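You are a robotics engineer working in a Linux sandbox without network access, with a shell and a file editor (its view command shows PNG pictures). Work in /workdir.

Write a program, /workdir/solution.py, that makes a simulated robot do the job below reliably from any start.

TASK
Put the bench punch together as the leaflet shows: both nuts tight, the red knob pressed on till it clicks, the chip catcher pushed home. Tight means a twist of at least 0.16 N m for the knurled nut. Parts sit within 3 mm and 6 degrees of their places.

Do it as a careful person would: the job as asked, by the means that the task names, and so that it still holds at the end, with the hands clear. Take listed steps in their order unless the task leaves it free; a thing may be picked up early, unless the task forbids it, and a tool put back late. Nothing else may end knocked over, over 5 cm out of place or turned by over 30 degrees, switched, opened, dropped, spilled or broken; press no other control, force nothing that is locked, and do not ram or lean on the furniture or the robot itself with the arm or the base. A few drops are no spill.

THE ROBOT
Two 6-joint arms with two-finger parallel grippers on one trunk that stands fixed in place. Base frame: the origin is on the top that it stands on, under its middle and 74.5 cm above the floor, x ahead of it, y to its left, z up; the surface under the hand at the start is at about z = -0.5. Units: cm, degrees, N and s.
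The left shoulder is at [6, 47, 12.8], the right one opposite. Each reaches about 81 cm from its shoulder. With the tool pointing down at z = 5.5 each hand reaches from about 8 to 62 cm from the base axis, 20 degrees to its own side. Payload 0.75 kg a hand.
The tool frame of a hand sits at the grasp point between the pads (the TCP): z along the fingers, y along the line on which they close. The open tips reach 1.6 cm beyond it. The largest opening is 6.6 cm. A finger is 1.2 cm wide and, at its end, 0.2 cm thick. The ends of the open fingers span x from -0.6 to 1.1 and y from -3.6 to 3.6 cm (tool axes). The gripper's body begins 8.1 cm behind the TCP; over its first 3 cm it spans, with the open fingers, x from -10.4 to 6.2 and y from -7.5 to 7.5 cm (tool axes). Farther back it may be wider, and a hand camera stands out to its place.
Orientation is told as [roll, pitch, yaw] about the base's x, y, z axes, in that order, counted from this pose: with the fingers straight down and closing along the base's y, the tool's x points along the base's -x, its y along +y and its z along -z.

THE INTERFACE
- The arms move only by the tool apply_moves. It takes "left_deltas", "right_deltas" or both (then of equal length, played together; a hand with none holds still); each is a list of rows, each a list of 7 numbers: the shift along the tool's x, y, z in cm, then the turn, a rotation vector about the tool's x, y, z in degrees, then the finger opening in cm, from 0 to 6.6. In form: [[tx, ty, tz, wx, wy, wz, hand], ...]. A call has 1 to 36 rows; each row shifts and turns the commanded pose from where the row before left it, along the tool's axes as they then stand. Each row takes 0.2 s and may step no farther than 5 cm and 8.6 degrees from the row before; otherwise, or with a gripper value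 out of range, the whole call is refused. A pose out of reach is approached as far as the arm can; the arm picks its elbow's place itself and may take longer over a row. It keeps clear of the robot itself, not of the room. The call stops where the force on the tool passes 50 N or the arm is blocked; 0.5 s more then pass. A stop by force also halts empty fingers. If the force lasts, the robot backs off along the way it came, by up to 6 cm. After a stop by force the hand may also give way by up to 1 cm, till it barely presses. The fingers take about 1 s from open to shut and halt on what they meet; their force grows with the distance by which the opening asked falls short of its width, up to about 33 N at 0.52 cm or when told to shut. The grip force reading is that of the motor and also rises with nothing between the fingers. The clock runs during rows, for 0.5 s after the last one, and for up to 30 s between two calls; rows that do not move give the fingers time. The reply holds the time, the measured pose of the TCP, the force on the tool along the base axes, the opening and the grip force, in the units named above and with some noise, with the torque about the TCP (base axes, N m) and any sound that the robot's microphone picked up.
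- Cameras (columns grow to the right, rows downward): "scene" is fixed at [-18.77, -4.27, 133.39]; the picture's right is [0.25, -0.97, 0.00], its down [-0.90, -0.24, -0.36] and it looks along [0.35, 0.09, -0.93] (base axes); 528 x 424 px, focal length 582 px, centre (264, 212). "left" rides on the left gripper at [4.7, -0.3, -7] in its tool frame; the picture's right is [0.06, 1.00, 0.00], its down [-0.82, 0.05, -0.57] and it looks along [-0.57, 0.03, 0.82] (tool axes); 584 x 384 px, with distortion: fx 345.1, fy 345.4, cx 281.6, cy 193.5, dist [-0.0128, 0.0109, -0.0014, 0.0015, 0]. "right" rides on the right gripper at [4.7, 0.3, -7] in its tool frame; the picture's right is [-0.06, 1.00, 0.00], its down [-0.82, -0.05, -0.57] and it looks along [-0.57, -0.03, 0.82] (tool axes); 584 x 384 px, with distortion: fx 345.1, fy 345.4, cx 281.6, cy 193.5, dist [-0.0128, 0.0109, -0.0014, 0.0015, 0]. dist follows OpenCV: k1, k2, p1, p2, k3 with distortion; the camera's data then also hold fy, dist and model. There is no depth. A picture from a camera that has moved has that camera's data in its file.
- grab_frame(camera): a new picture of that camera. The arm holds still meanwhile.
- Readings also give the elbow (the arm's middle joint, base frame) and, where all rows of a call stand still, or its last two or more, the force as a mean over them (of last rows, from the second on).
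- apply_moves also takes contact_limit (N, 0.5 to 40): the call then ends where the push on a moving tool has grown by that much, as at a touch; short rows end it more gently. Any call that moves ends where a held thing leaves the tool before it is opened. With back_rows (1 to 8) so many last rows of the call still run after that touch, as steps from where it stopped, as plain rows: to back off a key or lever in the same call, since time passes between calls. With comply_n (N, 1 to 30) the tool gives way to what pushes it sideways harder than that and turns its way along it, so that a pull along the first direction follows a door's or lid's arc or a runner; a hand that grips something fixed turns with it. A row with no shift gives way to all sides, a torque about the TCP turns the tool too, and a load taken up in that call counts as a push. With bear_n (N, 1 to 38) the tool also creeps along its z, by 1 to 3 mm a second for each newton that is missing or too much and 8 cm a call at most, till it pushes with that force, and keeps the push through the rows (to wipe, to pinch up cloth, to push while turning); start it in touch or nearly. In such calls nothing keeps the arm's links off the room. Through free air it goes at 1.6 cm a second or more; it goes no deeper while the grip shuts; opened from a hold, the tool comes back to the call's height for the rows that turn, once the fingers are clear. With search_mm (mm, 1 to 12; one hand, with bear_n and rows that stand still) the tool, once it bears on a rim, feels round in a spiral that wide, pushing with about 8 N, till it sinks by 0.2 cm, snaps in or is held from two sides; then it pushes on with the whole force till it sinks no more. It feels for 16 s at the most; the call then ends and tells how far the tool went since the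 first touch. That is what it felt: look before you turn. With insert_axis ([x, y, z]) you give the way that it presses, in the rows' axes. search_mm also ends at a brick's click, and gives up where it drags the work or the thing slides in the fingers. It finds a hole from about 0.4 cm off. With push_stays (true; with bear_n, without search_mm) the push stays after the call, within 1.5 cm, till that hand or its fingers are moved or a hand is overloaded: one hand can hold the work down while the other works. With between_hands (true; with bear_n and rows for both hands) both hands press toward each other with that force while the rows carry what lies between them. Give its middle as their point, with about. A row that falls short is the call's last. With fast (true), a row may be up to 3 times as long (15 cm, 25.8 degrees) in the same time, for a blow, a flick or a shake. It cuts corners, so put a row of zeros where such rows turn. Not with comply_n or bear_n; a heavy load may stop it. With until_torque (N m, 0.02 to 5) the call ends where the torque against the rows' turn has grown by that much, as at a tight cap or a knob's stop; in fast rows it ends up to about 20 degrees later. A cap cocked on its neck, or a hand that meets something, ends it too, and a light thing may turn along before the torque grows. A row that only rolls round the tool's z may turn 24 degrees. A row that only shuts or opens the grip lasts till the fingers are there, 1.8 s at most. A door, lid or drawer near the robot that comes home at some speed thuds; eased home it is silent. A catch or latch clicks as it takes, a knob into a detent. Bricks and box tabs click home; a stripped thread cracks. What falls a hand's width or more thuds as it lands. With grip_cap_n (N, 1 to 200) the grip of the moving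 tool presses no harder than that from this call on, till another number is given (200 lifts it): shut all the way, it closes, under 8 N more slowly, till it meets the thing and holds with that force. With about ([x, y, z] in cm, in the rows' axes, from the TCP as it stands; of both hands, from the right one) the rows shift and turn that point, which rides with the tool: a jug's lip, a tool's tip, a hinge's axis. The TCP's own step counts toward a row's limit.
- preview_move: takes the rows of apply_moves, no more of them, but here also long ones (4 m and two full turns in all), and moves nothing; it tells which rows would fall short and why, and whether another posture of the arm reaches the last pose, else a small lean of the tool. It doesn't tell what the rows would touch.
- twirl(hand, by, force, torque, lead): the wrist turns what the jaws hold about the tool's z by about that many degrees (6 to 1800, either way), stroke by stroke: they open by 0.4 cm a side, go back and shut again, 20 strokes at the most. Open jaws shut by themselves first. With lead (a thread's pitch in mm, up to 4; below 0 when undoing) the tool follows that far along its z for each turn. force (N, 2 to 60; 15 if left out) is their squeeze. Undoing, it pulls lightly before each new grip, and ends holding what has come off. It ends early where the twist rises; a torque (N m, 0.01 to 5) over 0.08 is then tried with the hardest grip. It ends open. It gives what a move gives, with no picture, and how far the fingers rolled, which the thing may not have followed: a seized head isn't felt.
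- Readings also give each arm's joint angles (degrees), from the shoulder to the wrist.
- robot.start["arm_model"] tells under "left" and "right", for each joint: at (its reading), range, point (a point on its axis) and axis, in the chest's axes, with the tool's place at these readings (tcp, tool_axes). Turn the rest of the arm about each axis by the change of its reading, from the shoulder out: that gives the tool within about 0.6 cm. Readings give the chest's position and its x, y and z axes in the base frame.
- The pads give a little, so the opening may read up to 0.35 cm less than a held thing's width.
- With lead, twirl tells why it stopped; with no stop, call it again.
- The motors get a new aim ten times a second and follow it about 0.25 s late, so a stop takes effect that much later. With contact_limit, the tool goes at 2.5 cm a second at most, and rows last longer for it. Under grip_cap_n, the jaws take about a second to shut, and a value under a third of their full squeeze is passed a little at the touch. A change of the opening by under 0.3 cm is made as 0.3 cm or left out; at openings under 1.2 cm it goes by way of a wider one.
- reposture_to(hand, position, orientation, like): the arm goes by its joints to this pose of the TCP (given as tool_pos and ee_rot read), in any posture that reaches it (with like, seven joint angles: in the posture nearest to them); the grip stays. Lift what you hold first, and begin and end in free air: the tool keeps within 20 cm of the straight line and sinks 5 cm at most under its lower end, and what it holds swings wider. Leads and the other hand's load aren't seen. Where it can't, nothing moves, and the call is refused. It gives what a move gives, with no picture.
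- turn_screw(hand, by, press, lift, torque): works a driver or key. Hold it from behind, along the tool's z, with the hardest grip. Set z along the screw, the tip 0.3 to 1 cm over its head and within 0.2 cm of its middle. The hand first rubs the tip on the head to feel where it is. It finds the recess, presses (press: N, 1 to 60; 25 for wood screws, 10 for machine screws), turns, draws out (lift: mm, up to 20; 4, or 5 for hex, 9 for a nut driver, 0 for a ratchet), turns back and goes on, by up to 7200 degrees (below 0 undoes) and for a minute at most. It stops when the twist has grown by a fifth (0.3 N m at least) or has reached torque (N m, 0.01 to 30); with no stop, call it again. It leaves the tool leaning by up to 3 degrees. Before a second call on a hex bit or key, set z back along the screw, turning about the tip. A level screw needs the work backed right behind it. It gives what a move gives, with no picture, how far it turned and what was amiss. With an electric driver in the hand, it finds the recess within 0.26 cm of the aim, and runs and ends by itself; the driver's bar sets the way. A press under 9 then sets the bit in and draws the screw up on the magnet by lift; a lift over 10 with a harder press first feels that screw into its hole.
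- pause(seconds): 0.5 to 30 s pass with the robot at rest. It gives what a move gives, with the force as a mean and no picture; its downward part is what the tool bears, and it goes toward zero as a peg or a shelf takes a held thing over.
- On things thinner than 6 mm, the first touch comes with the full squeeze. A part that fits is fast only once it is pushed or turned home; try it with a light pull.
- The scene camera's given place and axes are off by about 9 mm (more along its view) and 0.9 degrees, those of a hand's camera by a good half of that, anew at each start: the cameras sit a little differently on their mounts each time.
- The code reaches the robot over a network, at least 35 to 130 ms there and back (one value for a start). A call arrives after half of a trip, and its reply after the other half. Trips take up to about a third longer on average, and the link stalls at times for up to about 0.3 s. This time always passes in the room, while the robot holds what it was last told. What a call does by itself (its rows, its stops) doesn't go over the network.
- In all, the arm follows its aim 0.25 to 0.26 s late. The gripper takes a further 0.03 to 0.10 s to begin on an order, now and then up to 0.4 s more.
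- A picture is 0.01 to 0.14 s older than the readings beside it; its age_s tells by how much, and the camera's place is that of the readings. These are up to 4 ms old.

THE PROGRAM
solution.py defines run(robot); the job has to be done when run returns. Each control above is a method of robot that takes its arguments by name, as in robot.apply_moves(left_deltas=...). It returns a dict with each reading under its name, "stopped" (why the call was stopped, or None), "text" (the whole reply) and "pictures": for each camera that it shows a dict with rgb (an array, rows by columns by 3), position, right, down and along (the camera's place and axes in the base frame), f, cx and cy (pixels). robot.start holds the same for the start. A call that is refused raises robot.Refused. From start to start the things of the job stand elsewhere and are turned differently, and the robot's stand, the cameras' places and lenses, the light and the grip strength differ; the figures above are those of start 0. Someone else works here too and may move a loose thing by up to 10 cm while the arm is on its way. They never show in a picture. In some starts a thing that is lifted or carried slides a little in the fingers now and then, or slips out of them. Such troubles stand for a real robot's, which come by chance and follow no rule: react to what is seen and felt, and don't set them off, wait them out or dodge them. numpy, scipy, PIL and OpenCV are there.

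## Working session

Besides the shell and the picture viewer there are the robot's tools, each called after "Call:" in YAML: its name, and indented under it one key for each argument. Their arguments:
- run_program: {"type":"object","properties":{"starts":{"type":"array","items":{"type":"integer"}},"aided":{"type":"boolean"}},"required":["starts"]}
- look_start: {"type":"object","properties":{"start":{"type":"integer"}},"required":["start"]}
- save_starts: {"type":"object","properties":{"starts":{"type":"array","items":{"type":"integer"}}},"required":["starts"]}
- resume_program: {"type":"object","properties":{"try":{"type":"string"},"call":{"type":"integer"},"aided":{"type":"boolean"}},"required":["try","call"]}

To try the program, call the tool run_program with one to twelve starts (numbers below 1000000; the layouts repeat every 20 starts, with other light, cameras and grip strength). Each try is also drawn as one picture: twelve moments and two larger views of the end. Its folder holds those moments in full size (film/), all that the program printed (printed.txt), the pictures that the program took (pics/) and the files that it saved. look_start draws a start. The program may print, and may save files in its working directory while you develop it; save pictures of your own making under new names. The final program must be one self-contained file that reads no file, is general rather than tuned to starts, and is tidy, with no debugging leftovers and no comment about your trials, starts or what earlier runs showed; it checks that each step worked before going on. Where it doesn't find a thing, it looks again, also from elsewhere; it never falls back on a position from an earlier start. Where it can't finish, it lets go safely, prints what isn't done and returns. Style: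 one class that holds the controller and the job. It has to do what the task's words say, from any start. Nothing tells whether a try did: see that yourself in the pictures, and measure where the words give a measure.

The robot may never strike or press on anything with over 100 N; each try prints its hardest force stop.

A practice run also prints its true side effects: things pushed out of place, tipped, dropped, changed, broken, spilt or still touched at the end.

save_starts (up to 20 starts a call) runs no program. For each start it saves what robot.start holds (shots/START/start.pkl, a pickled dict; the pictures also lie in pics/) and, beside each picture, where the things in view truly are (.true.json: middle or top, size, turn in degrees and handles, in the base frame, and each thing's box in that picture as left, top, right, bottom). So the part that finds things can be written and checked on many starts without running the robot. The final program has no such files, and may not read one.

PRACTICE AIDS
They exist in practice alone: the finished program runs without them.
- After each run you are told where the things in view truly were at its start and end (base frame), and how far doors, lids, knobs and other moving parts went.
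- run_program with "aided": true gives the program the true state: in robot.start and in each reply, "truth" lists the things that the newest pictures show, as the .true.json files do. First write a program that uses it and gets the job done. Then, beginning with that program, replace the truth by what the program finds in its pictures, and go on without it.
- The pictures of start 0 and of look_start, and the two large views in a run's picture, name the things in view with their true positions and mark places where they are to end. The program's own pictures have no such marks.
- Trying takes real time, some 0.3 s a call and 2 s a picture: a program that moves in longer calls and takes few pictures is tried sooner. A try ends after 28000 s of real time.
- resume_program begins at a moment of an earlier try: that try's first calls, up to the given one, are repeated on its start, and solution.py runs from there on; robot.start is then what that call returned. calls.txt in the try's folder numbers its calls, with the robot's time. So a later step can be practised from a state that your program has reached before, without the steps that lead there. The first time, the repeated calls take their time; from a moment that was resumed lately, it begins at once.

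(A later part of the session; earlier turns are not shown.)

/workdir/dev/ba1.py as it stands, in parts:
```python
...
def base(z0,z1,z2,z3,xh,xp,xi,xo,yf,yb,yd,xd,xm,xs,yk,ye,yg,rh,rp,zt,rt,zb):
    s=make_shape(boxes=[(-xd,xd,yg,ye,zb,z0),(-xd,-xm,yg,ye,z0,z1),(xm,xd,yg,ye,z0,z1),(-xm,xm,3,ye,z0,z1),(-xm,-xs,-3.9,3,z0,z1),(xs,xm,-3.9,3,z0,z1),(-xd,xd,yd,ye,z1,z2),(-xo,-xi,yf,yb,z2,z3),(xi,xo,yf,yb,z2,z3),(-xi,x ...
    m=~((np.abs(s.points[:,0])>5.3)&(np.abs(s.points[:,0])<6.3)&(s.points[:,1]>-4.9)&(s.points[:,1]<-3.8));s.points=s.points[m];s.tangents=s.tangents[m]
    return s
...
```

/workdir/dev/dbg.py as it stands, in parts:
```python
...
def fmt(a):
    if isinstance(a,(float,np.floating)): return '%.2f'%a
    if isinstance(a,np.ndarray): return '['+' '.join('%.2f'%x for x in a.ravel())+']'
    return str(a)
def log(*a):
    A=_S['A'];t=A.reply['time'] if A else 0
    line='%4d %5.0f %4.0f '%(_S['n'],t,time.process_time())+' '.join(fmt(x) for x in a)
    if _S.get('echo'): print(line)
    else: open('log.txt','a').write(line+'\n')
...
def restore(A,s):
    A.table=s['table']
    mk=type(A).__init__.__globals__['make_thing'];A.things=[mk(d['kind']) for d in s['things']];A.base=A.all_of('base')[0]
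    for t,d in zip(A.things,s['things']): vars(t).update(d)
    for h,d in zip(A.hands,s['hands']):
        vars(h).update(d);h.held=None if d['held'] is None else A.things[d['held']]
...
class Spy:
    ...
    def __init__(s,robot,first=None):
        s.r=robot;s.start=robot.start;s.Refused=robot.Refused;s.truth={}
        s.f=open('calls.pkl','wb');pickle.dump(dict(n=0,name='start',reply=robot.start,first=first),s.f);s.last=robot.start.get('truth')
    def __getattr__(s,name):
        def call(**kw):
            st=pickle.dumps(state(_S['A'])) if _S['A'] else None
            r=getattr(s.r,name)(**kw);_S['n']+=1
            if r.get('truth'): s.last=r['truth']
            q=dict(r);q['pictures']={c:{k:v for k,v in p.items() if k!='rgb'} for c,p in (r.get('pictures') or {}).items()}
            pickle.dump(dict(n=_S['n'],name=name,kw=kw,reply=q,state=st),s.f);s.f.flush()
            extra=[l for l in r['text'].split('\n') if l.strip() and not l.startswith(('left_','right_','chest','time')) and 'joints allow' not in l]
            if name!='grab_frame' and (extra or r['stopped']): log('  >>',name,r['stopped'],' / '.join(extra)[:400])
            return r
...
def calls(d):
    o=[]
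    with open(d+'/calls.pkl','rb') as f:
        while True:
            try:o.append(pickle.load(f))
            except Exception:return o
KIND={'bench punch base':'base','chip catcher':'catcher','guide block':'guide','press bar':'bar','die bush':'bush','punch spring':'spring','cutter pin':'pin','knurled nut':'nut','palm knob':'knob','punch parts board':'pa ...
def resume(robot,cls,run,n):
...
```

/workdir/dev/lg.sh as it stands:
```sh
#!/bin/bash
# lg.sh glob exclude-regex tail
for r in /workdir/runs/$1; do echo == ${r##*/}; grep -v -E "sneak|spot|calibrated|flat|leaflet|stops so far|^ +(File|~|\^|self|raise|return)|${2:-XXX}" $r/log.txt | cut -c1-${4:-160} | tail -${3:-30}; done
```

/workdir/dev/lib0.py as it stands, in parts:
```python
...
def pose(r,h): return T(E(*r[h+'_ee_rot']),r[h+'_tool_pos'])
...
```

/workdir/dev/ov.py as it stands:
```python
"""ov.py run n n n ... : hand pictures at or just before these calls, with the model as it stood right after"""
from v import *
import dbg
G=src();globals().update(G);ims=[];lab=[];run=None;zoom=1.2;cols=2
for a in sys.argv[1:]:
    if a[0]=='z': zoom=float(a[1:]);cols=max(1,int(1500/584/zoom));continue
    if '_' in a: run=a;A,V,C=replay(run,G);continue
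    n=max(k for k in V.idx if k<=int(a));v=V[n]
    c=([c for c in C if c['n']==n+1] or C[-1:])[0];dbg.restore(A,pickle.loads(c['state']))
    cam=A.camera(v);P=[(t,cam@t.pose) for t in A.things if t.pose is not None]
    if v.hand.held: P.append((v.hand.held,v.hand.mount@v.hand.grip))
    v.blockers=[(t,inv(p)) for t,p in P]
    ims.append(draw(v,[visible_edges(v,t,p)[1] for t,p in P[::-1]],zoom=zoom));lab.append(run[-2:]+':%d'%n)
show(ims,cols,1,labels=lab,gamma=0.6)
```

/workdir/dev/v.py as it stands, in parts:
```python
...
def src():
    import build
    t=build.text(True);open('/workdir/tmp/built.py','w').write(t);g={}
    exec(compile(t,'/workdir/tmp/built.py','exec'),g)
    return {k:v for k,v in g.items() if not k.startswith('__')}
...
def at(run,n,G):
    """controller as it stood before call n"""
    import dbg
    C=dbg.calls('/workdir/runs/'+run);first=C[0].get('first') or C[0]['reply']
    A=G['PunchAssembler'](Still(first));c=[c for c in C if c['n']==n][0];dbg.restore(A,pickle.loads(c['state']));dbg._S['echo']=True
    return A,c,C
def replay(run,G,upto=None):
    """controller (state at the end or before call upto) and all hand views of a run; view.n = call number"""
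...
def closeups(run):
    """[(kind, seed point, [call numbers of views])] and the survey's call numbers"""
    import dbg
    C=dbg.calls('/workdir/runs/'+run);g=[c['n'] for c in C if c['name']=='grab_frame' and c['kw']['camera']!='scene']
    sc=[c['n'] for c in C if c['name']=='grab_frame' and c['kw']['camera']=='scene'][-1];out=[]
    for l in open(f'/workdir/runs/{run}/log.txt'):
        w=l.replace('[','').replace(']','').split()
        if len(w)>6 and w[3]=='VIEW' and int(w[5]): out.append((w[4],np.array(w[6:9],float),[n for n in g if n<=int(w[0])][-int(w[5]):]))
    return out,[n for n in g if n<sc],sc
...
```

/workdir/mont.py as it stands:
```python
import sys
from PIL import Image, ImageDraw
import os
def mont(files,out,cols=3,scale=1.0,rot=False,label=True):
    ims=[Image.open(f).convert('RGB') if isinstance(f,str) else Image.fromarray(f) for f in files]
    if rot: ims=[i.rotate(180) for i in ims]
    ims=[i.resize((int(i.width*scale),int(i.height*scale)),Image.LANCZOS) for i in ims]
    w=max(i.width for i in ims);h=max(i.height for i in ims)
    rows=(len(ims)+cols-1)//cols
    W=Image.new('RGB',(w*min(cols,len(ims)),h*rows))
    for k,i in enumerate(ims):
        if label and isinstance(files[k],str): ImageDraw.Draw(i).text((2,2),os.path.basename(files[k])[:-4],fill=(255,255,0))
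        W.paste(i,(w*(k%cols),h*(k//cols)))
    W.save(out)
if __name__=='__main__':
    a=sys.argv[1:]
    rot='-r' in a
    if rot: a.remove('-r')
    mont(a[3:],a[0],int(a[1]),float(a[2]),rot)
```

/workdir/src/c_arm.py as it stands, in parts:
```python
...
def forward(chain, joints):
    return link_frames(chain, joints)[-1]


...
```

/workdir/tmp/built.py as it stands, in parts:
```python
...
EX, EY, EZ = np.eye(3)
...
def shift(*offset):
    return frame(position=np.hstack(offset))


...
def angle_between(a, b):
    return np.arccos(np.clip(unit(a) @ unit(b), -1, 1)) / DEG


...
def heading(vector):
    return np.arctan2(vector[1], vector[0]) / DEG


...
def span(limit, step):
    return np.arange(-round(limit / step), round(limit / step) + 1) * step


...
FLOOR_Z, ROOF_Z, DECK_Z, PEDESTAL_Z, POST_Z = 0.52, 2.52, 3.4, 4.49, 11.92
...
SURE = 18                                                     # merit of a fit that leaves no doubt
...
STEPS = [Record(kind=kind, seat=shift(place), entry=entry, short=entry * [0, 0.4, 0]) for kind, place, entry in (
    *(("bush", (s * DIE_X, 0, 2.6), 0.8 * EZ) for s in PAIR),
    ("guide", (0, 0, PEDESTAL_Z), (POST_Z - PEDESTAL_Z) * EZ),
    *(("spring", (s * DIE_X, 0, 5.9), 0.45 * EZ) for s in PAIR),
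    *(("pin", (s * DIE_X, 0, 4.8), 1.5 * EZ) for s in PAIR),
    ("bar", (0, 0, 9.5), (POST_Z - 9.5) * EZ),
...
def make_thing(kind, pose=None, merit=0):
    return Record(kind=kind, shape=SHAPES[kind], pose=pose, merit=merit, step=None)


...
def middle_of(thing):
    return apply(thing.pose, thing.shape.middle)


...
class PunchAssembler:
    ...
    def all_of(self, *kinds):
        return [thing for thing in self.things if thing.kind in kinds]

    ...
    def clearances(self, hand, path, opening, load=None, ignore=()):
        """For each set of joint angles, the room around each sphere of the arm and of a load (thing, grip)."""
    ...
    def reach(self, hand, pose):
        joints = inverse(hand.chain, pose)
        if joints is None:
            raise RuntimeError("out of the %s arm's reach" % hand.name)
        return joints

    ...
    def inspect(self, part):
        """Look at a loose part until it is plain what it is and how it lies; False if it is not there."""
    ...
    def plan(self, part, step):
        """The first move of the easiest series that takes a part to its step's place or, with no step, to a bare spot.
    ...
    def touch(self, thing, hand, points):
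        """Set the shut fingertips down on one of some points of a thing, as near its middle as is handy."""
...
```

```bash
cd /workdir; dev/lg.sh '027_start0' 'preview|bench' 40 150; dev/lg.sh '027_start19' 'preview|bench|in hand' 45 150;  dev/lg.sh '027_start29' 'preview|bench|in hand|drive' 12 190
```

```text
== 027_start0
  67   151   77 inspect catcher 2 catcher 0.62 53.19 tilt 2.17 [27.31 45.90 0.27] [0.06 -0.06 -0.03]
  68   151   78 plan catcher 0.51 l7:1.6 l9:0.2 [31.65 13.64]
  71   163   78   before grip 0.49 89.05 [-0.05 0.01 0.01 0.00 0.16 0.33]
  76   172   78   gripped catcher 2.29 2.36
  78   175   78   in hand catcher 0.60 55.80 True [-0.02 0.16 0.06 -0.70 -1.55 -0.17]
  79   175   78   >> apply_moves stopped in row 17 (left hand): the held thing left the tool; the commanded pose is now the measured one stopped in ro
  79   179   78 TROUBLE 11 the left arm was stopped on its way
  81   182   79   base 0.85 791.71 True [-0.01 -0.02 0.01 0.05 -0.07 0.03]
  96   210   87 inspect catcher 2 catcher 0.60 36.42 tilt 1.18 [27.19 37.84 0.28] [0.00 0.01 -0.04]
  96   210   88 plan catcher 0.53 l11:1.6 l9:0.2 [31.65 13.66]
  98   216   88   before grip 0.54 85.36 [-0.02 -0.02 0.00 0.08 -0.01 0.38]
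 103   224   88   gripped catcher 2.29 2.36
 105   227   89   in hand catcher 0.51 45.87 True [-0.04 0.03 -0.09 0.52 0.80 0.78]
 107   235   89   in hand catcher 0.77 71.60 True [-0.03 0.02 0.03 0.15 0.74 -0.18]
 107   235   89   base 0.63 38.17 True [-0.01 0.02 0.00 -0.01 -0.02 -0.00]
 108   240   93 TROUBLE 11 no clear way for the right arm
 114   253   94   in hand catcher 0.59 54.06 True [0.03 0.01 -0.04 0.76 -0.54 -0.38]
 120   265   95   base 0.78 742.64 True [0.04 0.03 -0.01 -0.00 -0.02 -0.05]
 125   280   95 inspect catcher 2 catcher 0.74 79.82 tilt 1.13 [11.26 -12.07 -0.49] [0.04 0.13 -0.17]
 140   280   96 plan catcher 4.56 r10:1.6 r9:2.2 l9:1.8 l9:0.2 [7.29 10.00]
 142   288   97   before grip 0.62 71.02 [0.08 -0.01 0.01 -0.01 -0.01 -0.58]
 147   296   97   gripped catcher 2.29 2.36
 149   299   97   in hand catcher 0.67 56.29 True [0.02 0.05 -0.02 -0.13 -1.41 -0.18]
 151   308   98   in hand catcher 0.52 43.25 True [-0.05 0.10 0.06 0.65 -0.50 0.31]
 160   330   99 inspect catcher 2 catcher 0.64 63.84 tilt 0.82 [13.38 10.27 -0.50] [2.36 0.11 0.08]
 160   330  100 plan catcher 3.87 l10:1.7 l9:1.6 l9:1.6 l9:0.2 [9.00 17.06]
 162   338  100   before grip 0.59 82.63 [-0.15 -0.01 0.01 -0.04 0.20 0.59]
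 167   346  100   gripped catcher 0.00 2.36
 169   350  100 TROUBLE 11 the fingers missed the catcher
 172   365  101   before grip 0.81 157.58 [-0.05 0.05 -0.00 -0.22 -0.08 -0.05]
 177   374  101   gripped base 4.99 4.95
 177   374  101 draw 2.41 [0.55 -0.69 0.00 0.00 0.00 4.97] left
 180   380  101   bear [0.00 0.00 0.00] [6.00 -9.00 2.00] [-0.02 -0.02 0.00]
 184   390  103   base 0.83 699.90 True [0.02 -0.02 -0.01 -0.18 -0.09 0.09]
 184   390  103 drawn 2.58 [0.40 -1.03 0.00 0.00 0.00 5.23]
== 027_start19
  68   150   56 inspect catcher 2 catcher 0.57 41.26 tilt 1.37 [28.32 41.45 0.05] [0.09 -0.02 0.09]
  68   150   57 plan catcher 0.75 l8:1.8 l10:0.2 [35.89 11.21]
  70   153   57   before grip 0.48 100.56 [-0.09 -0.02 0.01 0.02 0.21 0.02]
  75   161   57   gripped catcher 2.31 2.36
  79   170   58   base 0.58 29.00 True [-0.00 0.00 -0.00 0.01 -0.01 0.01]
  87   195   61   helper 0 [-7.08 3.81 3.69]
  88   196   61   bear [-0.00 -0.00 -30.00] [0.20 7.20 29.50] [-0.12 -0.28 0.03]
  95   210   61   drive 0 0.73 [0.14 -0.07 0.53] [-2.30 4.20 2.60] [0.00 0.00 0.00]
  96   212   61   drive 0 0.57 [0.15 -0.07 0.45] [-5.20 9.70 3.30] [-0.01 -0.01 0.00]
  97   213   61   drive 3 0.18 [0.06 -0.03 0.38] [0.60 12.80 5.30] [-0.07 -0.24 -0.03]
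  98   215   61   bear [-0.00 -0.00 0.00] [-1.50 2.70 -4.60] [-0.00 -0.02 0.04]
  99   217   61   drive 0 5.34 [0.13 -0.06 0.06] [5.50 -1.70 -1.60] [0.00 -0.00 -0.00]
 100   218   61   drive 3 4.94 [-0.03 0.02 0.04] [-1.80 14.50 1.10] [0.01 -0.16 0.01]
 101   220   61   drive 3 4.89 [-0.03 0.02 0.03] [-3.40 17.70 2.30] [0.02 -0.18 -0.00]
 102   222   61   drive 6 4.00 [-0.23 0.12 0.07] [0.30 17.60 1.20] [0.13 -0.52 -0.00]
 103   224   61   bear [-0.00 -0.00 0.00] [2.30 -2.70 -1.80] [-0.00 -0.02 -0.00]
 104   224   61   slid [0.15 -3.21 0.18 1.98 -1.94 2.86] TRUE [0.38 -7.07 1.60]t1 y156 base [-0.86 -1.29 0.08]
 105   225   61   bear [0.00 0.00 0.00] [0.60 0.80 -1.30] [0.11 -0.01 0.02]
 113   244   62   base 0.77 1183.52 False [-0.13 1.35 0.04 -0.03 -0.02 3.88]
 113   244   62   trace -14:0.2 67:4.7 60:4.7 66:4.7 59:4.7
 113   244   62 confirm catcher 0.76 66.74 4.65 [-0.10 -4.66 0.02 -0.29 -0.86 -1.81] TRUE [-0.10 -7.08 1.60]t1 y156 base [-0.37 -0.03 0.08]
 115   248   63   base 0.78 1577.90 True [0.01 0.04 0.01 0.10 -0.04 -0.03]
 115   248   63   trace -19:0.1 82:4.7 89:4.7 40:4.8 84:4.7
 115   248   63 confirm catcher 0.75 88.83 4.66 [-0.11 -4.67 0.03 -0.34 -0.52 -1.56] TRUE [-0.10 -7.08 1.60]t1 y156 base [-0.35 0.00 0.08]
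 115   248   63 TROUBLE 11 the catcher does not sit right
 117   252   64   base 0.76 682.51 True [-0.01 0.01 0.03 0.19 -0.06 0.03]
 119   257   64   before grip 0.62 92.50 [-0.03 0.01 -0.00 0.01 -0.08 -0.38]
 124   265   64   gripped catcher 2.31 2.36
 125   265   64   base 0.61 28.00 True [0.09 0.01 0.02 -0.02 -0.01 0.02]
 126   270   69 TROUBLE 11 no clear way for the right arm
 130   276   70   base 0.82 550.67 True [0.02 0.02 -0.01 0.20 -0.02 0.27]
 132   280   70   before grip 0.51 73.30 [-0.01 -0.12 0.00 -0.00 -0.02 0.32]
 137   288   70   gripped catcher 2.31 2.36
 138   288   70   base 0.86 113.67 True [-0.02 -0.05 -0.01 0.03 0.01 -0.06]
 139   291   73 TROUBLE 11 no clear way for the right arm
 144   309   74   before grip 0.79 153.87 [0.01 0.00 -0.01 -0.10 0.10 -0.16]
 149   317   74   gripped base 4.98 4.95
 149   317   74 draw 2.69 [0.99 3.02 -0.00 0.00 0.00 -6.88] left
 152   326   74   bear [0.00 0.00 0.00] [-2.00 5.20 -2.60] [-0.01 0.15 -0.00]
 156   333   75   base 0.89 696.35 True [-0.01 0.21 0.05 0.83 0.34 0.17]
 156   333   75 drawn 2.12 [0.95 2.54 -0.00 0.00 0.00 -6.12]
== 027_start29
 120   250   63 confirm catcher 0.60 28.61 0.39 [0.06 -0.07 0.37 2.20 0.54 0.59] TRUE [0.01 -2.30 1.50]t1 y-180 base [0.20 0.41 0.14]
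 122   255   64   base 0.58 1152.78 True [0.01 0.03 0.02 -0.04 0.19 0.10]
 122   255   64   trace 50:0.2 41:0.2 33:0.1 32:0.1 37:0.2
 122   255   64 confirm catcher 0.64 50.33 0.20 [-0.08 -0.13 -0.19 -5.82 0.85 1.00] TRUE [0.01 -2.30 1.50]t1 y-180 base [0.20 0.44 0.14]
 122   255   64 DONE 11 catcher
 125   267   64   before grip 0.24 22.38 [0.07 0.05 0.00 0.00 0.00 0.05]
 125   267   64 Traceback (most recent call last):
    for n in (8,9): A.draw_near(STEPS[n])
    hand = self.grasp(base, *self.handiest(base, [(grip, base.pose @ inv(grip.pose)) for grip in grips],
                                           apply(goal - base.pose, end * EX)))
RuntimeError: the base is no longer where it was seen
```

```bash
cd /workdir && dev/lg.sh '027_start23' 'preview|bench|in hand|trace|before|gripped|base 0' 70 150 | grep -v "drive" | tail -32;  dev/lg.sh '027_start31' 'preview|bench|in hand|trace|before|gripped|base 0|drive' 45 130; ls runs/027_start29/film
```

```text
  94   191   59 plan catcher 4.14 l0:1.5 l0:1.8 r9:1.9 r9:0.2 [16.39 -8.04]
 115   240   62 inspect catcher 2 catcher 0.86 109.63 tilt 2.31 [12.89 -10.01 -1.16] [-0.14 -0.01 -0.20]
 120   258   64 inspect pin 2 pin 0.93 23.10 tilt 0.36 [23.07 -20.88 -0.13] [-0.05 0.02 0.04]
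 131   258   66 plan pin 4.85 r49:3.2 r40:2.8 [13.00 -21.25]
 151   311   68 inspect catcher 2 catcher 0.75 90.94 tilt 0.24 [12.88 -9.92 -0.79] [-0.01 0.09 0.37]
 151   311   69 plan catcher 0.74 r10:1.8 r9:0.2 [28.21 -9.29]
 169   356   73   helper 0 [-6.92 3.95 3.70]
 170   358   73   bear [-0.00 -0.00 -30.00] [3.80 -8.20 23.90] [-0.06 0.15 -0.01]
 179   374   73   bear [0.00 0.00 -0.00] [-1.10 -1.90 -4.70] [0.00 -0.00 0.05]
 188   390   73   bear [0.00 0.00 -0.00] [0.70 1.80 1.10] [0.01 -0.01 -0.01]
 189   390   73   slid [0.24 -1.35 -0.10 -0.88 0.65 -0.69] TRUE [0.14 -4.51 1.50]t2 y-15 base [0.69 0.80 0.09]
 190   392   73   bear [0.00 0.00 0.00] [-0.80 0.80 -1.20] [0.07 0.10 0.03]
 198   409   74 confirm catcher 0.76 57.45 2.19 [-0.10 -2.15 0.10 2.07 0.72 -2.05] TRUE [-0.02 -4.51 1.60]t1 y-15 base [0.42 0.07 0.09]
 200   415   75 confirm catcher 0.73 79.63 2.16 [-0.09 -2.11 0.07 3.02 0.24 -2.30] TRUE [-0.05 -4.51 1.60]t1 y-15 base [0.46 0.11 0.09]
 200   415   75 TROUBLE 11 the catcher does not sit right
 218   453   79   helper 0 [-7.00 4.17 3.70]
 219   455   79   bear [-0.00 -0.00 -30.00] [6.80 -11.80 24.90] [-0.18 0.10 0.00]
 221   457   79   slid [0.10 -1.57 0.15 -0.47 0.36 -0.22] TRUE [0.13 -4.47 1.70]t2 y-12 base [0.54 0.55 0.09]
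 222   458   79   bear [0.00 0.00 0.00] [1.60 -0.60 -0.80] [0.08 0.06 -0.02]
 230   476   80 confirm catcher 0.72 51.48 2.11 [-0.07 -2.13 0.19 -1.94 0.39 -1.33] TRUE [0.02 -4.37 1.70]t2 y-12 base [0.39 0.08 0.09]
 232   484   81 confirm catcher 0.77 73.65 2.10 [-0.06 -2.13 0.16 -2.32 0.31 -1.40] TRUE [0.00 -4.37 1.70]t2 y-12 base [0.42 0.08 0.09]
 232   484   81 TROUBLE 11 the catcher does not sit right
 249   522   84   helper 0 [0.05 4.07 3.70]
 250   523   84   bear [-0.00 -0.00 -30.00] [1.50 -12.00 31.40] [-0.13 -0.06 0.02]
 252   525   84   slid [0.08 -1.45 0.11 -0.73 0.19 -0.15] TRUE [0.05 -4.26 1.60]t2 y-10 base [0.56 0.43 0.09]
 253   527   84   bear [0.00 0.00 0.00] [3.00 -4.50 -1.10] [0.13 0.05 0.02]
 261   544   84 confirm catcher 0.72 51.37 1.95 [-0.02 -1.91 0.15 1.90 0.11 -1.03] TRUE [-0.01 -4.36 1.60]t1 y-10 base [0.45 0.18 0.09]
 263   552   85 confirm catcher 0.71 72.55 2.00 [-0.02 -1.99 0.12 0.29 0.06 -0.84] TRUE [-0.00 -4.36 1.60]t1 y-10 base [0.44 0.09 0.09]
 263   552   85 TROUBLE 11 the catcher does not sit right
 272   578   86 draw 2.72 [-1.00 -0.11 0.00 0.00 0.00 -7.77] right
 275   587   86   bear [0.00 0.00 0.00] [5.30 9.30 0.30] [0.01 -0.01 -0.00]
 279   594   86 drawn 3.06 [-0.99 -0.42 0.00 0.00 0.00 -8.27]
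== 027_start31
  69   150   61 inspect catcher 2 catcher 0.64 46.78 tilt 0.86 [15.52 30.27 -0.23] [-0.02 -0.01 -0.00]
  73   157   62 inspect bar 2 bar 0.92 92.08 tilt 1.23 [26.76 23.64 0.88] [-0.01 0.03 0.04]
 102   157   65 plan bar 2.74 l1:1.5 l0:2.5 [15.16 -6.29]
 123   213   68 inspect catcher 2 catcher 0.67 65.49 tilt 2.23 [15.57 30.26 -0.11] [0.04 -0.01 0.12]
 123   213   69 plan catcher 1.96 l7:1.8 l9:1.4 [25.08 12.23]
 136   245   73 TROUBLE 11 no clear way for the right arm
 150   281   76 inspect catcher 2 catcher 0.74 87.01 tilt 0.64 [28.89 -10.14 -0.90] [-0.21 -0.01 -0.58]
 154   281   78 plan catcher 7.13 r10:1.7 r9:1.6 l19:4.0 l19:1.0 [30.86 -6.79]
 173   321   79 inspect catcher 2 catcher 0.58 41.53 tilt 8.71 [28.98 -10.10 -0.42] [-0.01 -0.02 0.57]
 177   321   80 plan catcher 7.23 r11:1.7 r19:1.8 l19:4.0 l19:1.0 [30.75 -6.97]
 196   353   81 inspect catcher 2 catcher 0.59 43.37 tilt 9.44 [28.94 -10.52 -0.39] [-0.16 -0.70 0.12]
 200   353   83 plan catcher 6.28 r2:2.1 r9:1.7 l9:2.3 l10:1.4 [12.21 -10.14]
 219   392   85 inspect catcher 2 catcher 0.67 62.36 tilt 1.43 [9.06 -11.84 -0.85] [-0.01 0.04 0.06]
 227   392   86 plan catcher 7.42 r21:1.9 r19:1.8 l19:4.0 l19:1.0 [30.75 -6.97]
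 246   434   88 inspect catcher 2 catcher 0.72 75.05 tilt 7.40 [28.78 -10.30 -0.48] [-0.37 -0.55 0.16]
 250   434   89 plan catcher 6.74 r3:2.6 r9:1.7 l9:2.3 l10:1.4 [12.21 -10.14]
 269   472   91 inspect catcher 2 catcher 0.66 58.58 tilt 1.66 [9.09 -12.09 -0.83] [0.09 0.01 0.07]
 276   472   93 plan catcher 7.40 r1:1.6 r0:1.6 l9:4.1 l10:1.4 [27.61 -8.04]
 296   517   94 inspect catcher 2 catcher 0.52 31.19 tilt 1.10 [33.03 -11.06 -1.03] [1.99 -1.06 -0.22]
 300   517   95 plan catcher 5.93 r1:1.7 r0:1.8 l9:2.3 l10:1.4 [11.82 -10.37]
 310   535   95 TROUBLE 11 the fingers missed the catcher
 316   548   97 inspect catcher 2 catcher 0.54 35.60 tilt 1.32 [31.18 -9.91 -0.98] [-1.87 1.03 0.06]
 322   558  100 inspect nut 2 nut 0.94 16.36 tilt 0.95 [27.57 -19.83 -0.15] [0.01 0.03 0.00]
 325   558  102 plan nut 1.82 r0:1.5 r0:1.5 [9.00 -12.00]
 344   597  103 inspect catcher 2 catcher 0.70 77.59 tilt 0.65 [31.10 -9.93 -0.89] [-0.09 -0.01 0.09]
 344   597  104 plan catcher 3.04 l9:2.2 l9:2.1 [25.30 13.01]
 367   666  107   helper 0 [-0.15 4.09 3.60]
 368   668  107   bear [-0.00 -0.00 -30.00] [3.10 6.70 29.40] [0.03 -0.12 -0.01]
 378   686  107   bear [0.00 -0.00 -0.00] [0.20 -1.70 -0.80] [0.00 -0.01 0.00]
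 382   693  107   bear [0.00 -0.00 -0.00] [1.80 -3.90 -1.30] [0.01 -0.02 -0.01]
 383   693  107   slid [0.00 -4.56 0.06 -0.79 -0.94 0.31] TRUE [-0.10 -7.40 1.80]t3 y-179 base [-0.36 -0.45 -0.02]
 391   707  108   bear [-0.00 0.00 0.00] [0.90 -1.10 -1.10] [0.06 -0.00 0.06]
 414   746  108   bear [0.00 -0.00 -0.00] [0.90 -2.80 1.20] [0.00 -0.02 -0.01]
 415   746  108   slid [0.02 0.63 0.25 1.15 -1.83 2.60] TRUE [-0.07 -2.40 1.60]t1 y-177 base [-0.46 -0.55 -0.02]
 416   748  108   bear [0.00 0.00 0.00] [-0.10 -0.90 -0.10] [-0.02 0.02 0.02]
 424   768  109 confirm catcher 0.71 44.27 0.06 [0.02 -0.05 0.05 -1.52 -1.33 1.05] TRUE [-0.06 -2.40 1.60]t1 y-177 base [-0.34 0.0
 424   768  109 DONE 11 catcher
00_0s.png
01_17s.png
02_37s.png
03_49s.png
04_64s.png
05_88s.png
06_102s.png
07_157s.png
08_182s.png
09_203s.png
10_246s.png
11_267s.png
```

View /workdir/runs/027_start29/film.png

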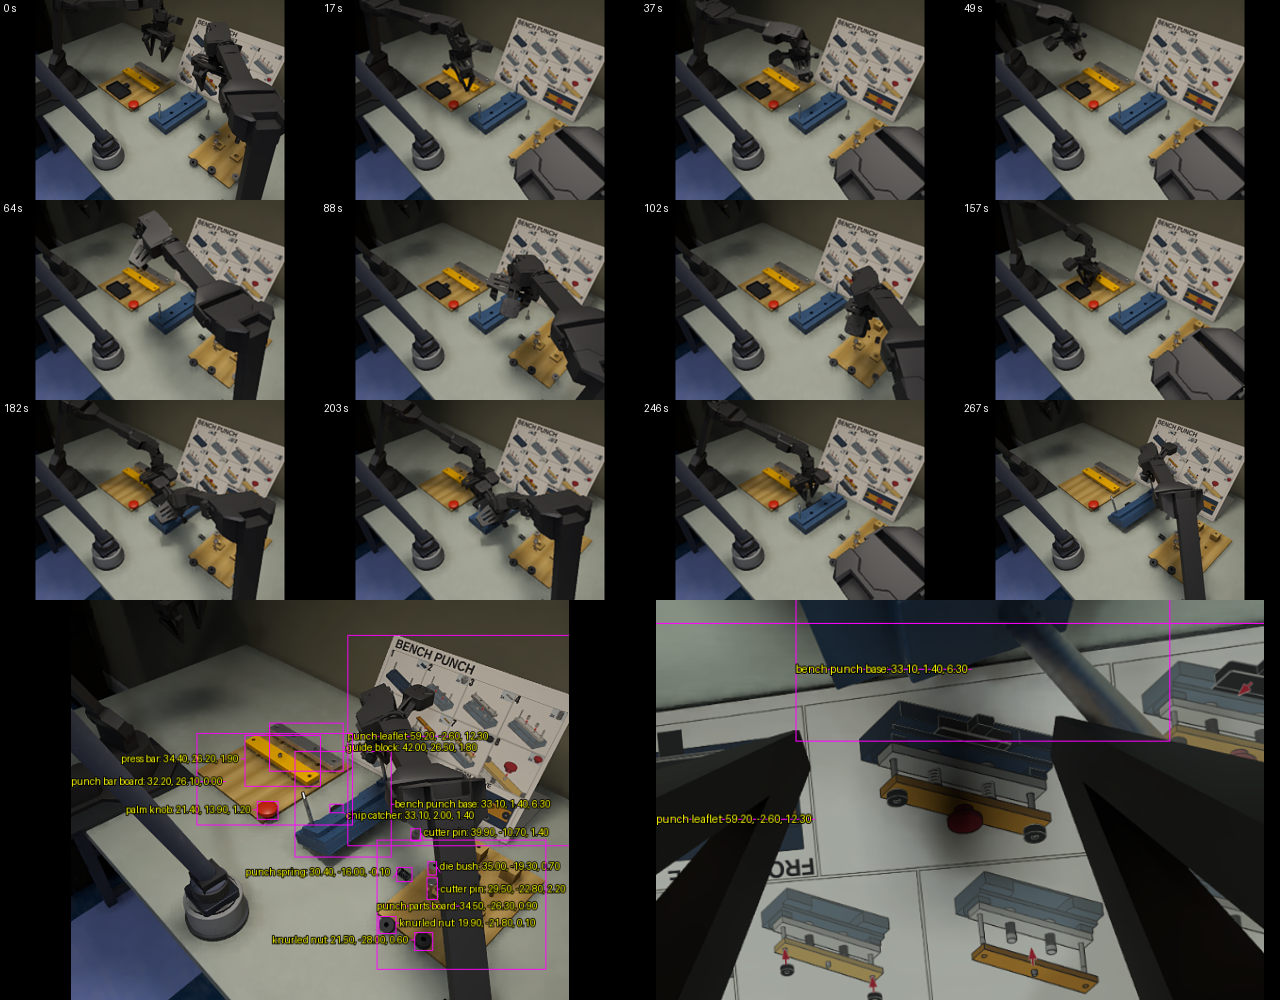

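```bash
cd /workdir/dev && cat > t.py <<'E'
from v import *
import dbg
G=src();globals().update(G)
class R(Still):
    def preview_move(s,**k): return dict(text='')
A,c,C=at('027_start0',108,G);A.robot=R(A.robot.start)
for n in (2,7,8,9,10):
    t=make_thing(STEPS[n].kind,A.base.pose@STEPS[n].seat);t.step=n;A.things.append(t)
h=A.hands[1];out=[]
A.set_opening=A.glide=A.sneak=lambda *a,**k:0;A.travel=lambda h,g:out.append(g);h.tried=[]
A.touch(A.base,h,[(x, 4.1, DECK_Z) for x in span(10.5, 3.5)]);g=out[0];h.width=0
T=inv(A.base.pose)@forward(h.chain,g);print(g,T)
for d in (0,1,2,3,5,8):
    for name,P in (('up',shift(0,0,d)@forward(h.chain,g)),('back',forward(h.chain,g)@shift(0,0,-d))):
        r=A.clearances(h,[A.reach(h,P)],0)[0];print(name,d,round(r.min(),2),r.argmin(),len(r),end=' | ')
    print()
A,c,C=at('027_start0',126,G);A.robot=R(A.robot.start)
p=A.all_of('catcher')[0];print(p.pose[:3,3],heading(p.pose[:3,0]));A.plan(p,STEPS[11])
for c in C:
    if 125<c['n']<141: print(c['name'],list(c['kw'])[0],c['reply']['text'][:200].replace('\n',' '))
for c in dbg.calls('/workdir/runs/027_start31'):
    if c['name']=='grab_frame' and 60<c['n']<140:
        print(c['n'],[t['centre'] for t in c['reply']['truth'] if 'bar board' in t['name']],end=' ')
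E
python3 t.py; grep -v preview ../runs/027_start31/log.txt | awk '$1>=100 && $1<=137' | cut -c1-170
```

```text
[  71.385   21.459   97.792  -23.245   35.549 -101.274] [[-0.906 -0.241 -0.348  4.384]
 [-0.106  0.925 -0.365  4.706]
 [ 0.41  -0.294 -0.864  7.183]
 [ 0.     0.     0.     1.   ]]
up 0 0.56 74 87 | back 0 0.56 74 87 | 
up 1 0.45 72 87 | back 1 0.9 72 87 | 
up 2 0.17 46 87 | back 2 1.17 72 87 | 
up 3 -0.27 46 87 | back 3 1.29 46 87 | 
up 5 -0.54 46 87 | back 5 1.96 46 87 | 
up 8 -0.67 28 87 | back 8 3.49 28 87 | 
[ 11.257 -12.068  -0.485] -178.78995164643348
   0     0    5 plan catcher 4.19 r9:1.6 r9:1.8 l0:1.9 l0:0.1 [13.05 10.44]
preview_move right_deltas every row is in reach
preview_move right_deltas every row is in reach
preview_move right_deltas every row is in reach
preview_move right_deltas every row is in reach
preview_move right_deltas every row is in reach
preview_move right_deltas every row is in reach
preview_move right_deltas every row is in reach
preview_move right_deltas every row is in reach
preview_move right_deltas every row is in reach
preview_move right_deltas every row is in reach
preview_move right_deltas every row is in reach
preview_move right_deltas every row is in reach
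preview_move right_deltas every row is in reach
preview_move right_deltas every row is in reach
preview_move left_deltas every row is in reach
62 [[24.2, 23.8, -0.1]] 64 [[24.2, 23.8, -0.1]] 67 [[24.2, 23.8, -0.1]] 69 [[24.2, 23.8, -0.1]] 71 [[24.2, 23.8, -0.1]] 73 [[24.2, 23.8, -0.1]] 104 [[24.2, 23.8, -0.1]] 111 [[24.2, 23.8, -0.1]] 114 [[24.2, 23.8, -0.1]] 121 [[24.2, 23.8, -0.1]] 123 [[24.2, 23.8, -0.1]] 125 [[24.2, 23.8, -0.1]] 132 [[24.2, 23.8, -0.1]] 135 [[24.2, 23.8, -0.1]] 139 [[24.2, 23.8, -0.1]]  102   157   65 plan bar 2.74 l1:1.5 l0:2.5 [15.16 -6.29]
 104   164   65   before grip 0.74 124.00 [-0.11 -0.00 0.02 0.04 0.07 -0.07]
 108   171   65     sneak 3 [0.07 0.05 0.01] [0.36 0.10 -0.17 -0.42 -0.24 -0.35]
 109   172   65   gripped bar 3.97 3.98
 111   175   65   in hand bar 0.79 92.12 True [-0.00 0.08 -0.06 0.74 0.10 -0.02]
 114   186   66   in hand bar 0.81 126.27 True [0.07 -0.00 -0.03 0.44 5.39 -0.67]
 123   213   68 inspect catcher 2 catcher 0.67 65.49 tilt 2.23 [15.57 30.26 -0.11] [0.04 -0.01 0.12]
 123   213   69 plan catcher 1.96 l7:1.8 l9:1.4 [25.08 12.23]
 125   217   69   before grip 0.69 132.26 [0.01 -0.09 0.01 -0.03 0.04 0.01]
 129   224   69     sneak 3 [0.12 -0.05 0.07] [0.19 0.05 -0.25 0.02 -0.22 0.15]
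 130   225   69   gripped catcher 2.29 2.36
 132   228   69   in hand catcher 0.71 66.30 True [0.02 0.04 0.10 -0.90 -1.33 -1.09]
 135   240   70   in hand catcher 0.77 76.37 False [-0.02 -0.07 0.09 -0.23 3.56 -0.39]
 135   240   70   base 0.56 27.97 True [0.00 0.02 0.01 -0.02 0.04 -0.06]
 136   245   73 TROUBLE 11 no clear way for the right arm
```

```bash
cd /workdir/dev && cat moved.py; python3 moved.py 027_start31 2>&1 | tail -20
```

```text
"""print truth changes over a run"""
import sys,dbg,numpy as np
C=dbg.calls('/workdir/runs/'+sys.argv[1]);last={}
for c in C:
    for t in c['reply'].get('truth') or []:
        k=dbg.KIND[t['name']]
        if len(sys.argv)>2 and k not in sys.argv[2:]: continue
        p=np.array(t['centre'])
        if all(np.abs(p-o).max()>.25 for o in last.get(k,[])):
            print(c['n'],k,t['centre'],t['yaw'],t['tilt']);last.setdefault(k,[]).append(p)
406 guide [34.1, 23.2, 1.7] -89.0 0
406 knob [20.4, 18.7, 1.2] 147.0 0
406 bar board [24.4, 23.1, -0.1] -89.0 0
407 catcher [25.2, 7.2, 0.7] -178.0 1
407 guide [34.1, 22.7, 1.7] -89.0 0
407 knob [20.4, 18.1, 1.2] 148.0 0
407 bar board [24.4, 22.5, -0.1] -88.0 0
408 catcher [25.2, 6.9, 0.6] -178.0 0
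408 knob [20.4, 17.8, 1.2] 148.0 0
408 bar board [24.4, 22.2, -0.1] -88.0 0
409 guide [34.1, 22.4, 1.7] -88.0 0
411 catcher [25.2, 6.6, 0.6] -178.0 1
412 catcher [25.1, 5.9, 0.7] -177.0 1
412 guide [33.9, 21.6, 1.7] -88.0 0
412 knob [20.2, 17.0, 1.2] 148.0 0
412 bar board [24.2, 21.4, -0.1] -88.0 0
413 catcher [25.1, 5.6, 0.6] -177.0 1
413 guide [33.8, 21.3, 1.7] -88.0 0
413 knob [20.2, 16.6, 1.2] 148.0 0
413 bar board [24.1, 21.0, -0.1] -88.0 0
```

```bash
cd /workdir/dev && python3 ov.py z0.85 027_start0 158 160 027_start31 294 296 171 173
```

```text
(no output)
```

View /workdir/tmp/a.png

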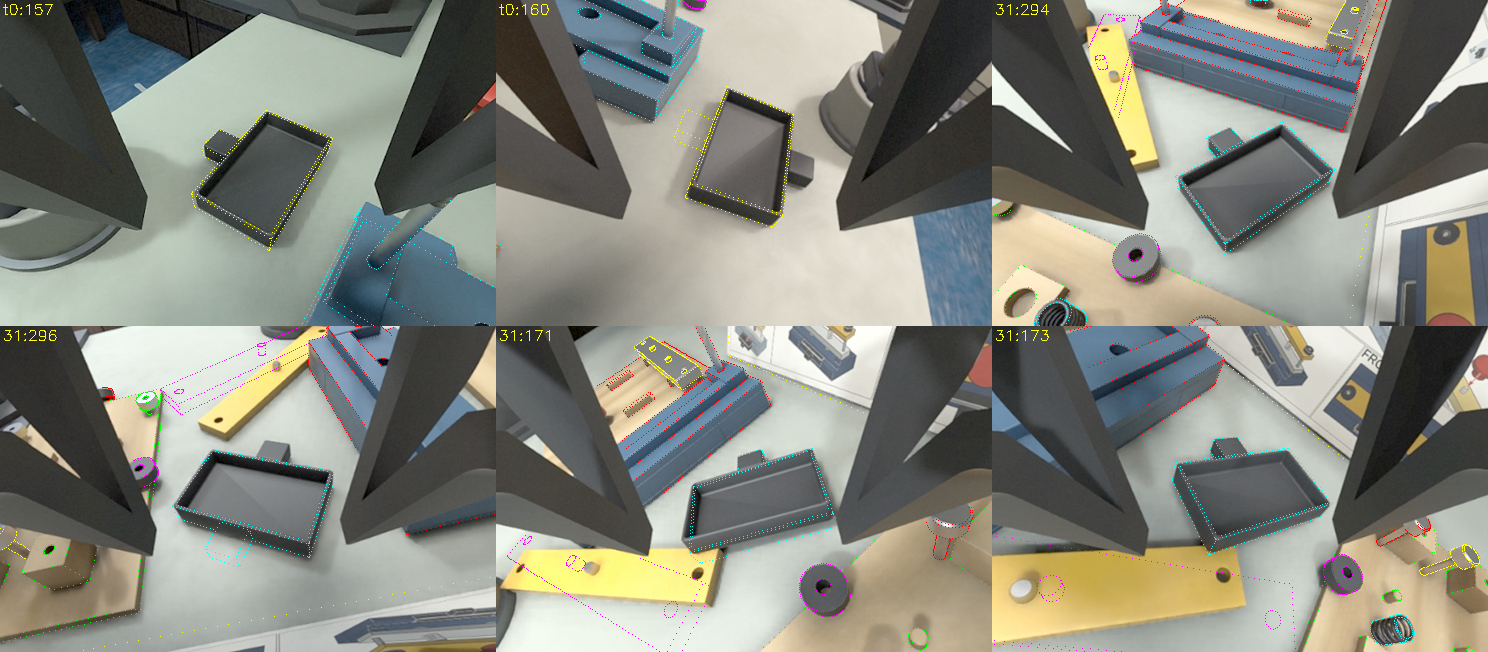

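```bash
cd /workdir/dev && python3 moved.py 027_start31 bar | head; cat > t_insp.py <<'E'
"""t_insp.py kind runs... : redo every inspect of a flat kind, compare with truth"""
from v import *
import dbg,os
G=src();globals().update(G);kind=sys.argv[1];E=[]
for run in [os.path.basename(r) for g in sys.argv[2:] for r in sorted(glob.glob('/workdir/runs/'+g))]:
    L=[l.split() for l in open(f'/workdir/runs/{run}/log.txt') if ' inspect '+kind in l]
    if not L: continue
    A,V,C=replay(run,G);S={c['n']:c for c in C};G['PunchAssembler'].__init__.__globals__['log']=lambda *a:0
    for w in L:
        n,k=int(w[0]),int(w[5]);ns=[m for m in V.idx if m<=n][-k:]
        dbg.restore(A,pickle.loads(S[ns[-1]]['state']));p=A.all_of(kind)[0]
        t=[t for t in S[ns[-1]]['reply'].get('truth',[]) if dbg.KIND[t['name']]==kind]
        if not t or p.pose is None: continue
        it=iter([[V[m]] for m in ns]+[[]]*4);A.close_view=lambda *a:next(it)
        if not A.inspect(p): print(run,n,'lost');continue
        t=t[0];yaw=(heading(p.pose[:3,0])-t['yaw']+180)%360-180
        if kind!='catcher': yaw=(yaw+90)%180-90
        e=np.r_[middle_of(p)-t['centre'],yaw,angle_between(p.pose[:3,2],EZ)-t['tilt'],(p.merit-SURE)/2];E.append(e)
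        if abs(e[2])>.3 or abs(yaw)>3 or abs(e[4])>2.5: print(run,n,dbg.fmt(e))
E=np.array(E);print(len(E),'mean',E.mean(0),'sd',E.std(0))
E
python3 t_insp.py catcher '02[567]_*'
```

```text
0 bar [26.4, 23.7, 1.9] -92.0 0
110 bar [26.5, 23.8, 6.0] -91.0 0
112 bar [14.3, -6.2, 3.4] -61.0 1
113 bar [14.4, -6.3, 3.1] -60.0 5
115 bar [14.7, -6.5, 2.5] -61.0 12
116 bar [14.9, -6.9, 2.4] -61.0 12
117 bar [14.5, -7.0, 1.2] -56.0 48
118 bar [14.2, -5.7, 1.1] -47.0 37
119 bar [14.3, -5.4, 0.1] -45.0 0
027_start0 160 [2.59 -0.13 -0.00 179.94 0.82 63.84]
027_start31 296 [2.22 -1.26 -0.03 179.69 1.10 31.19]
44 mean [ 0.216 -0.039 -0.013  8.234  0.97  57.46 ] sd [ 0.551  0.351  0.102 37.445  0.699 17.373]
```

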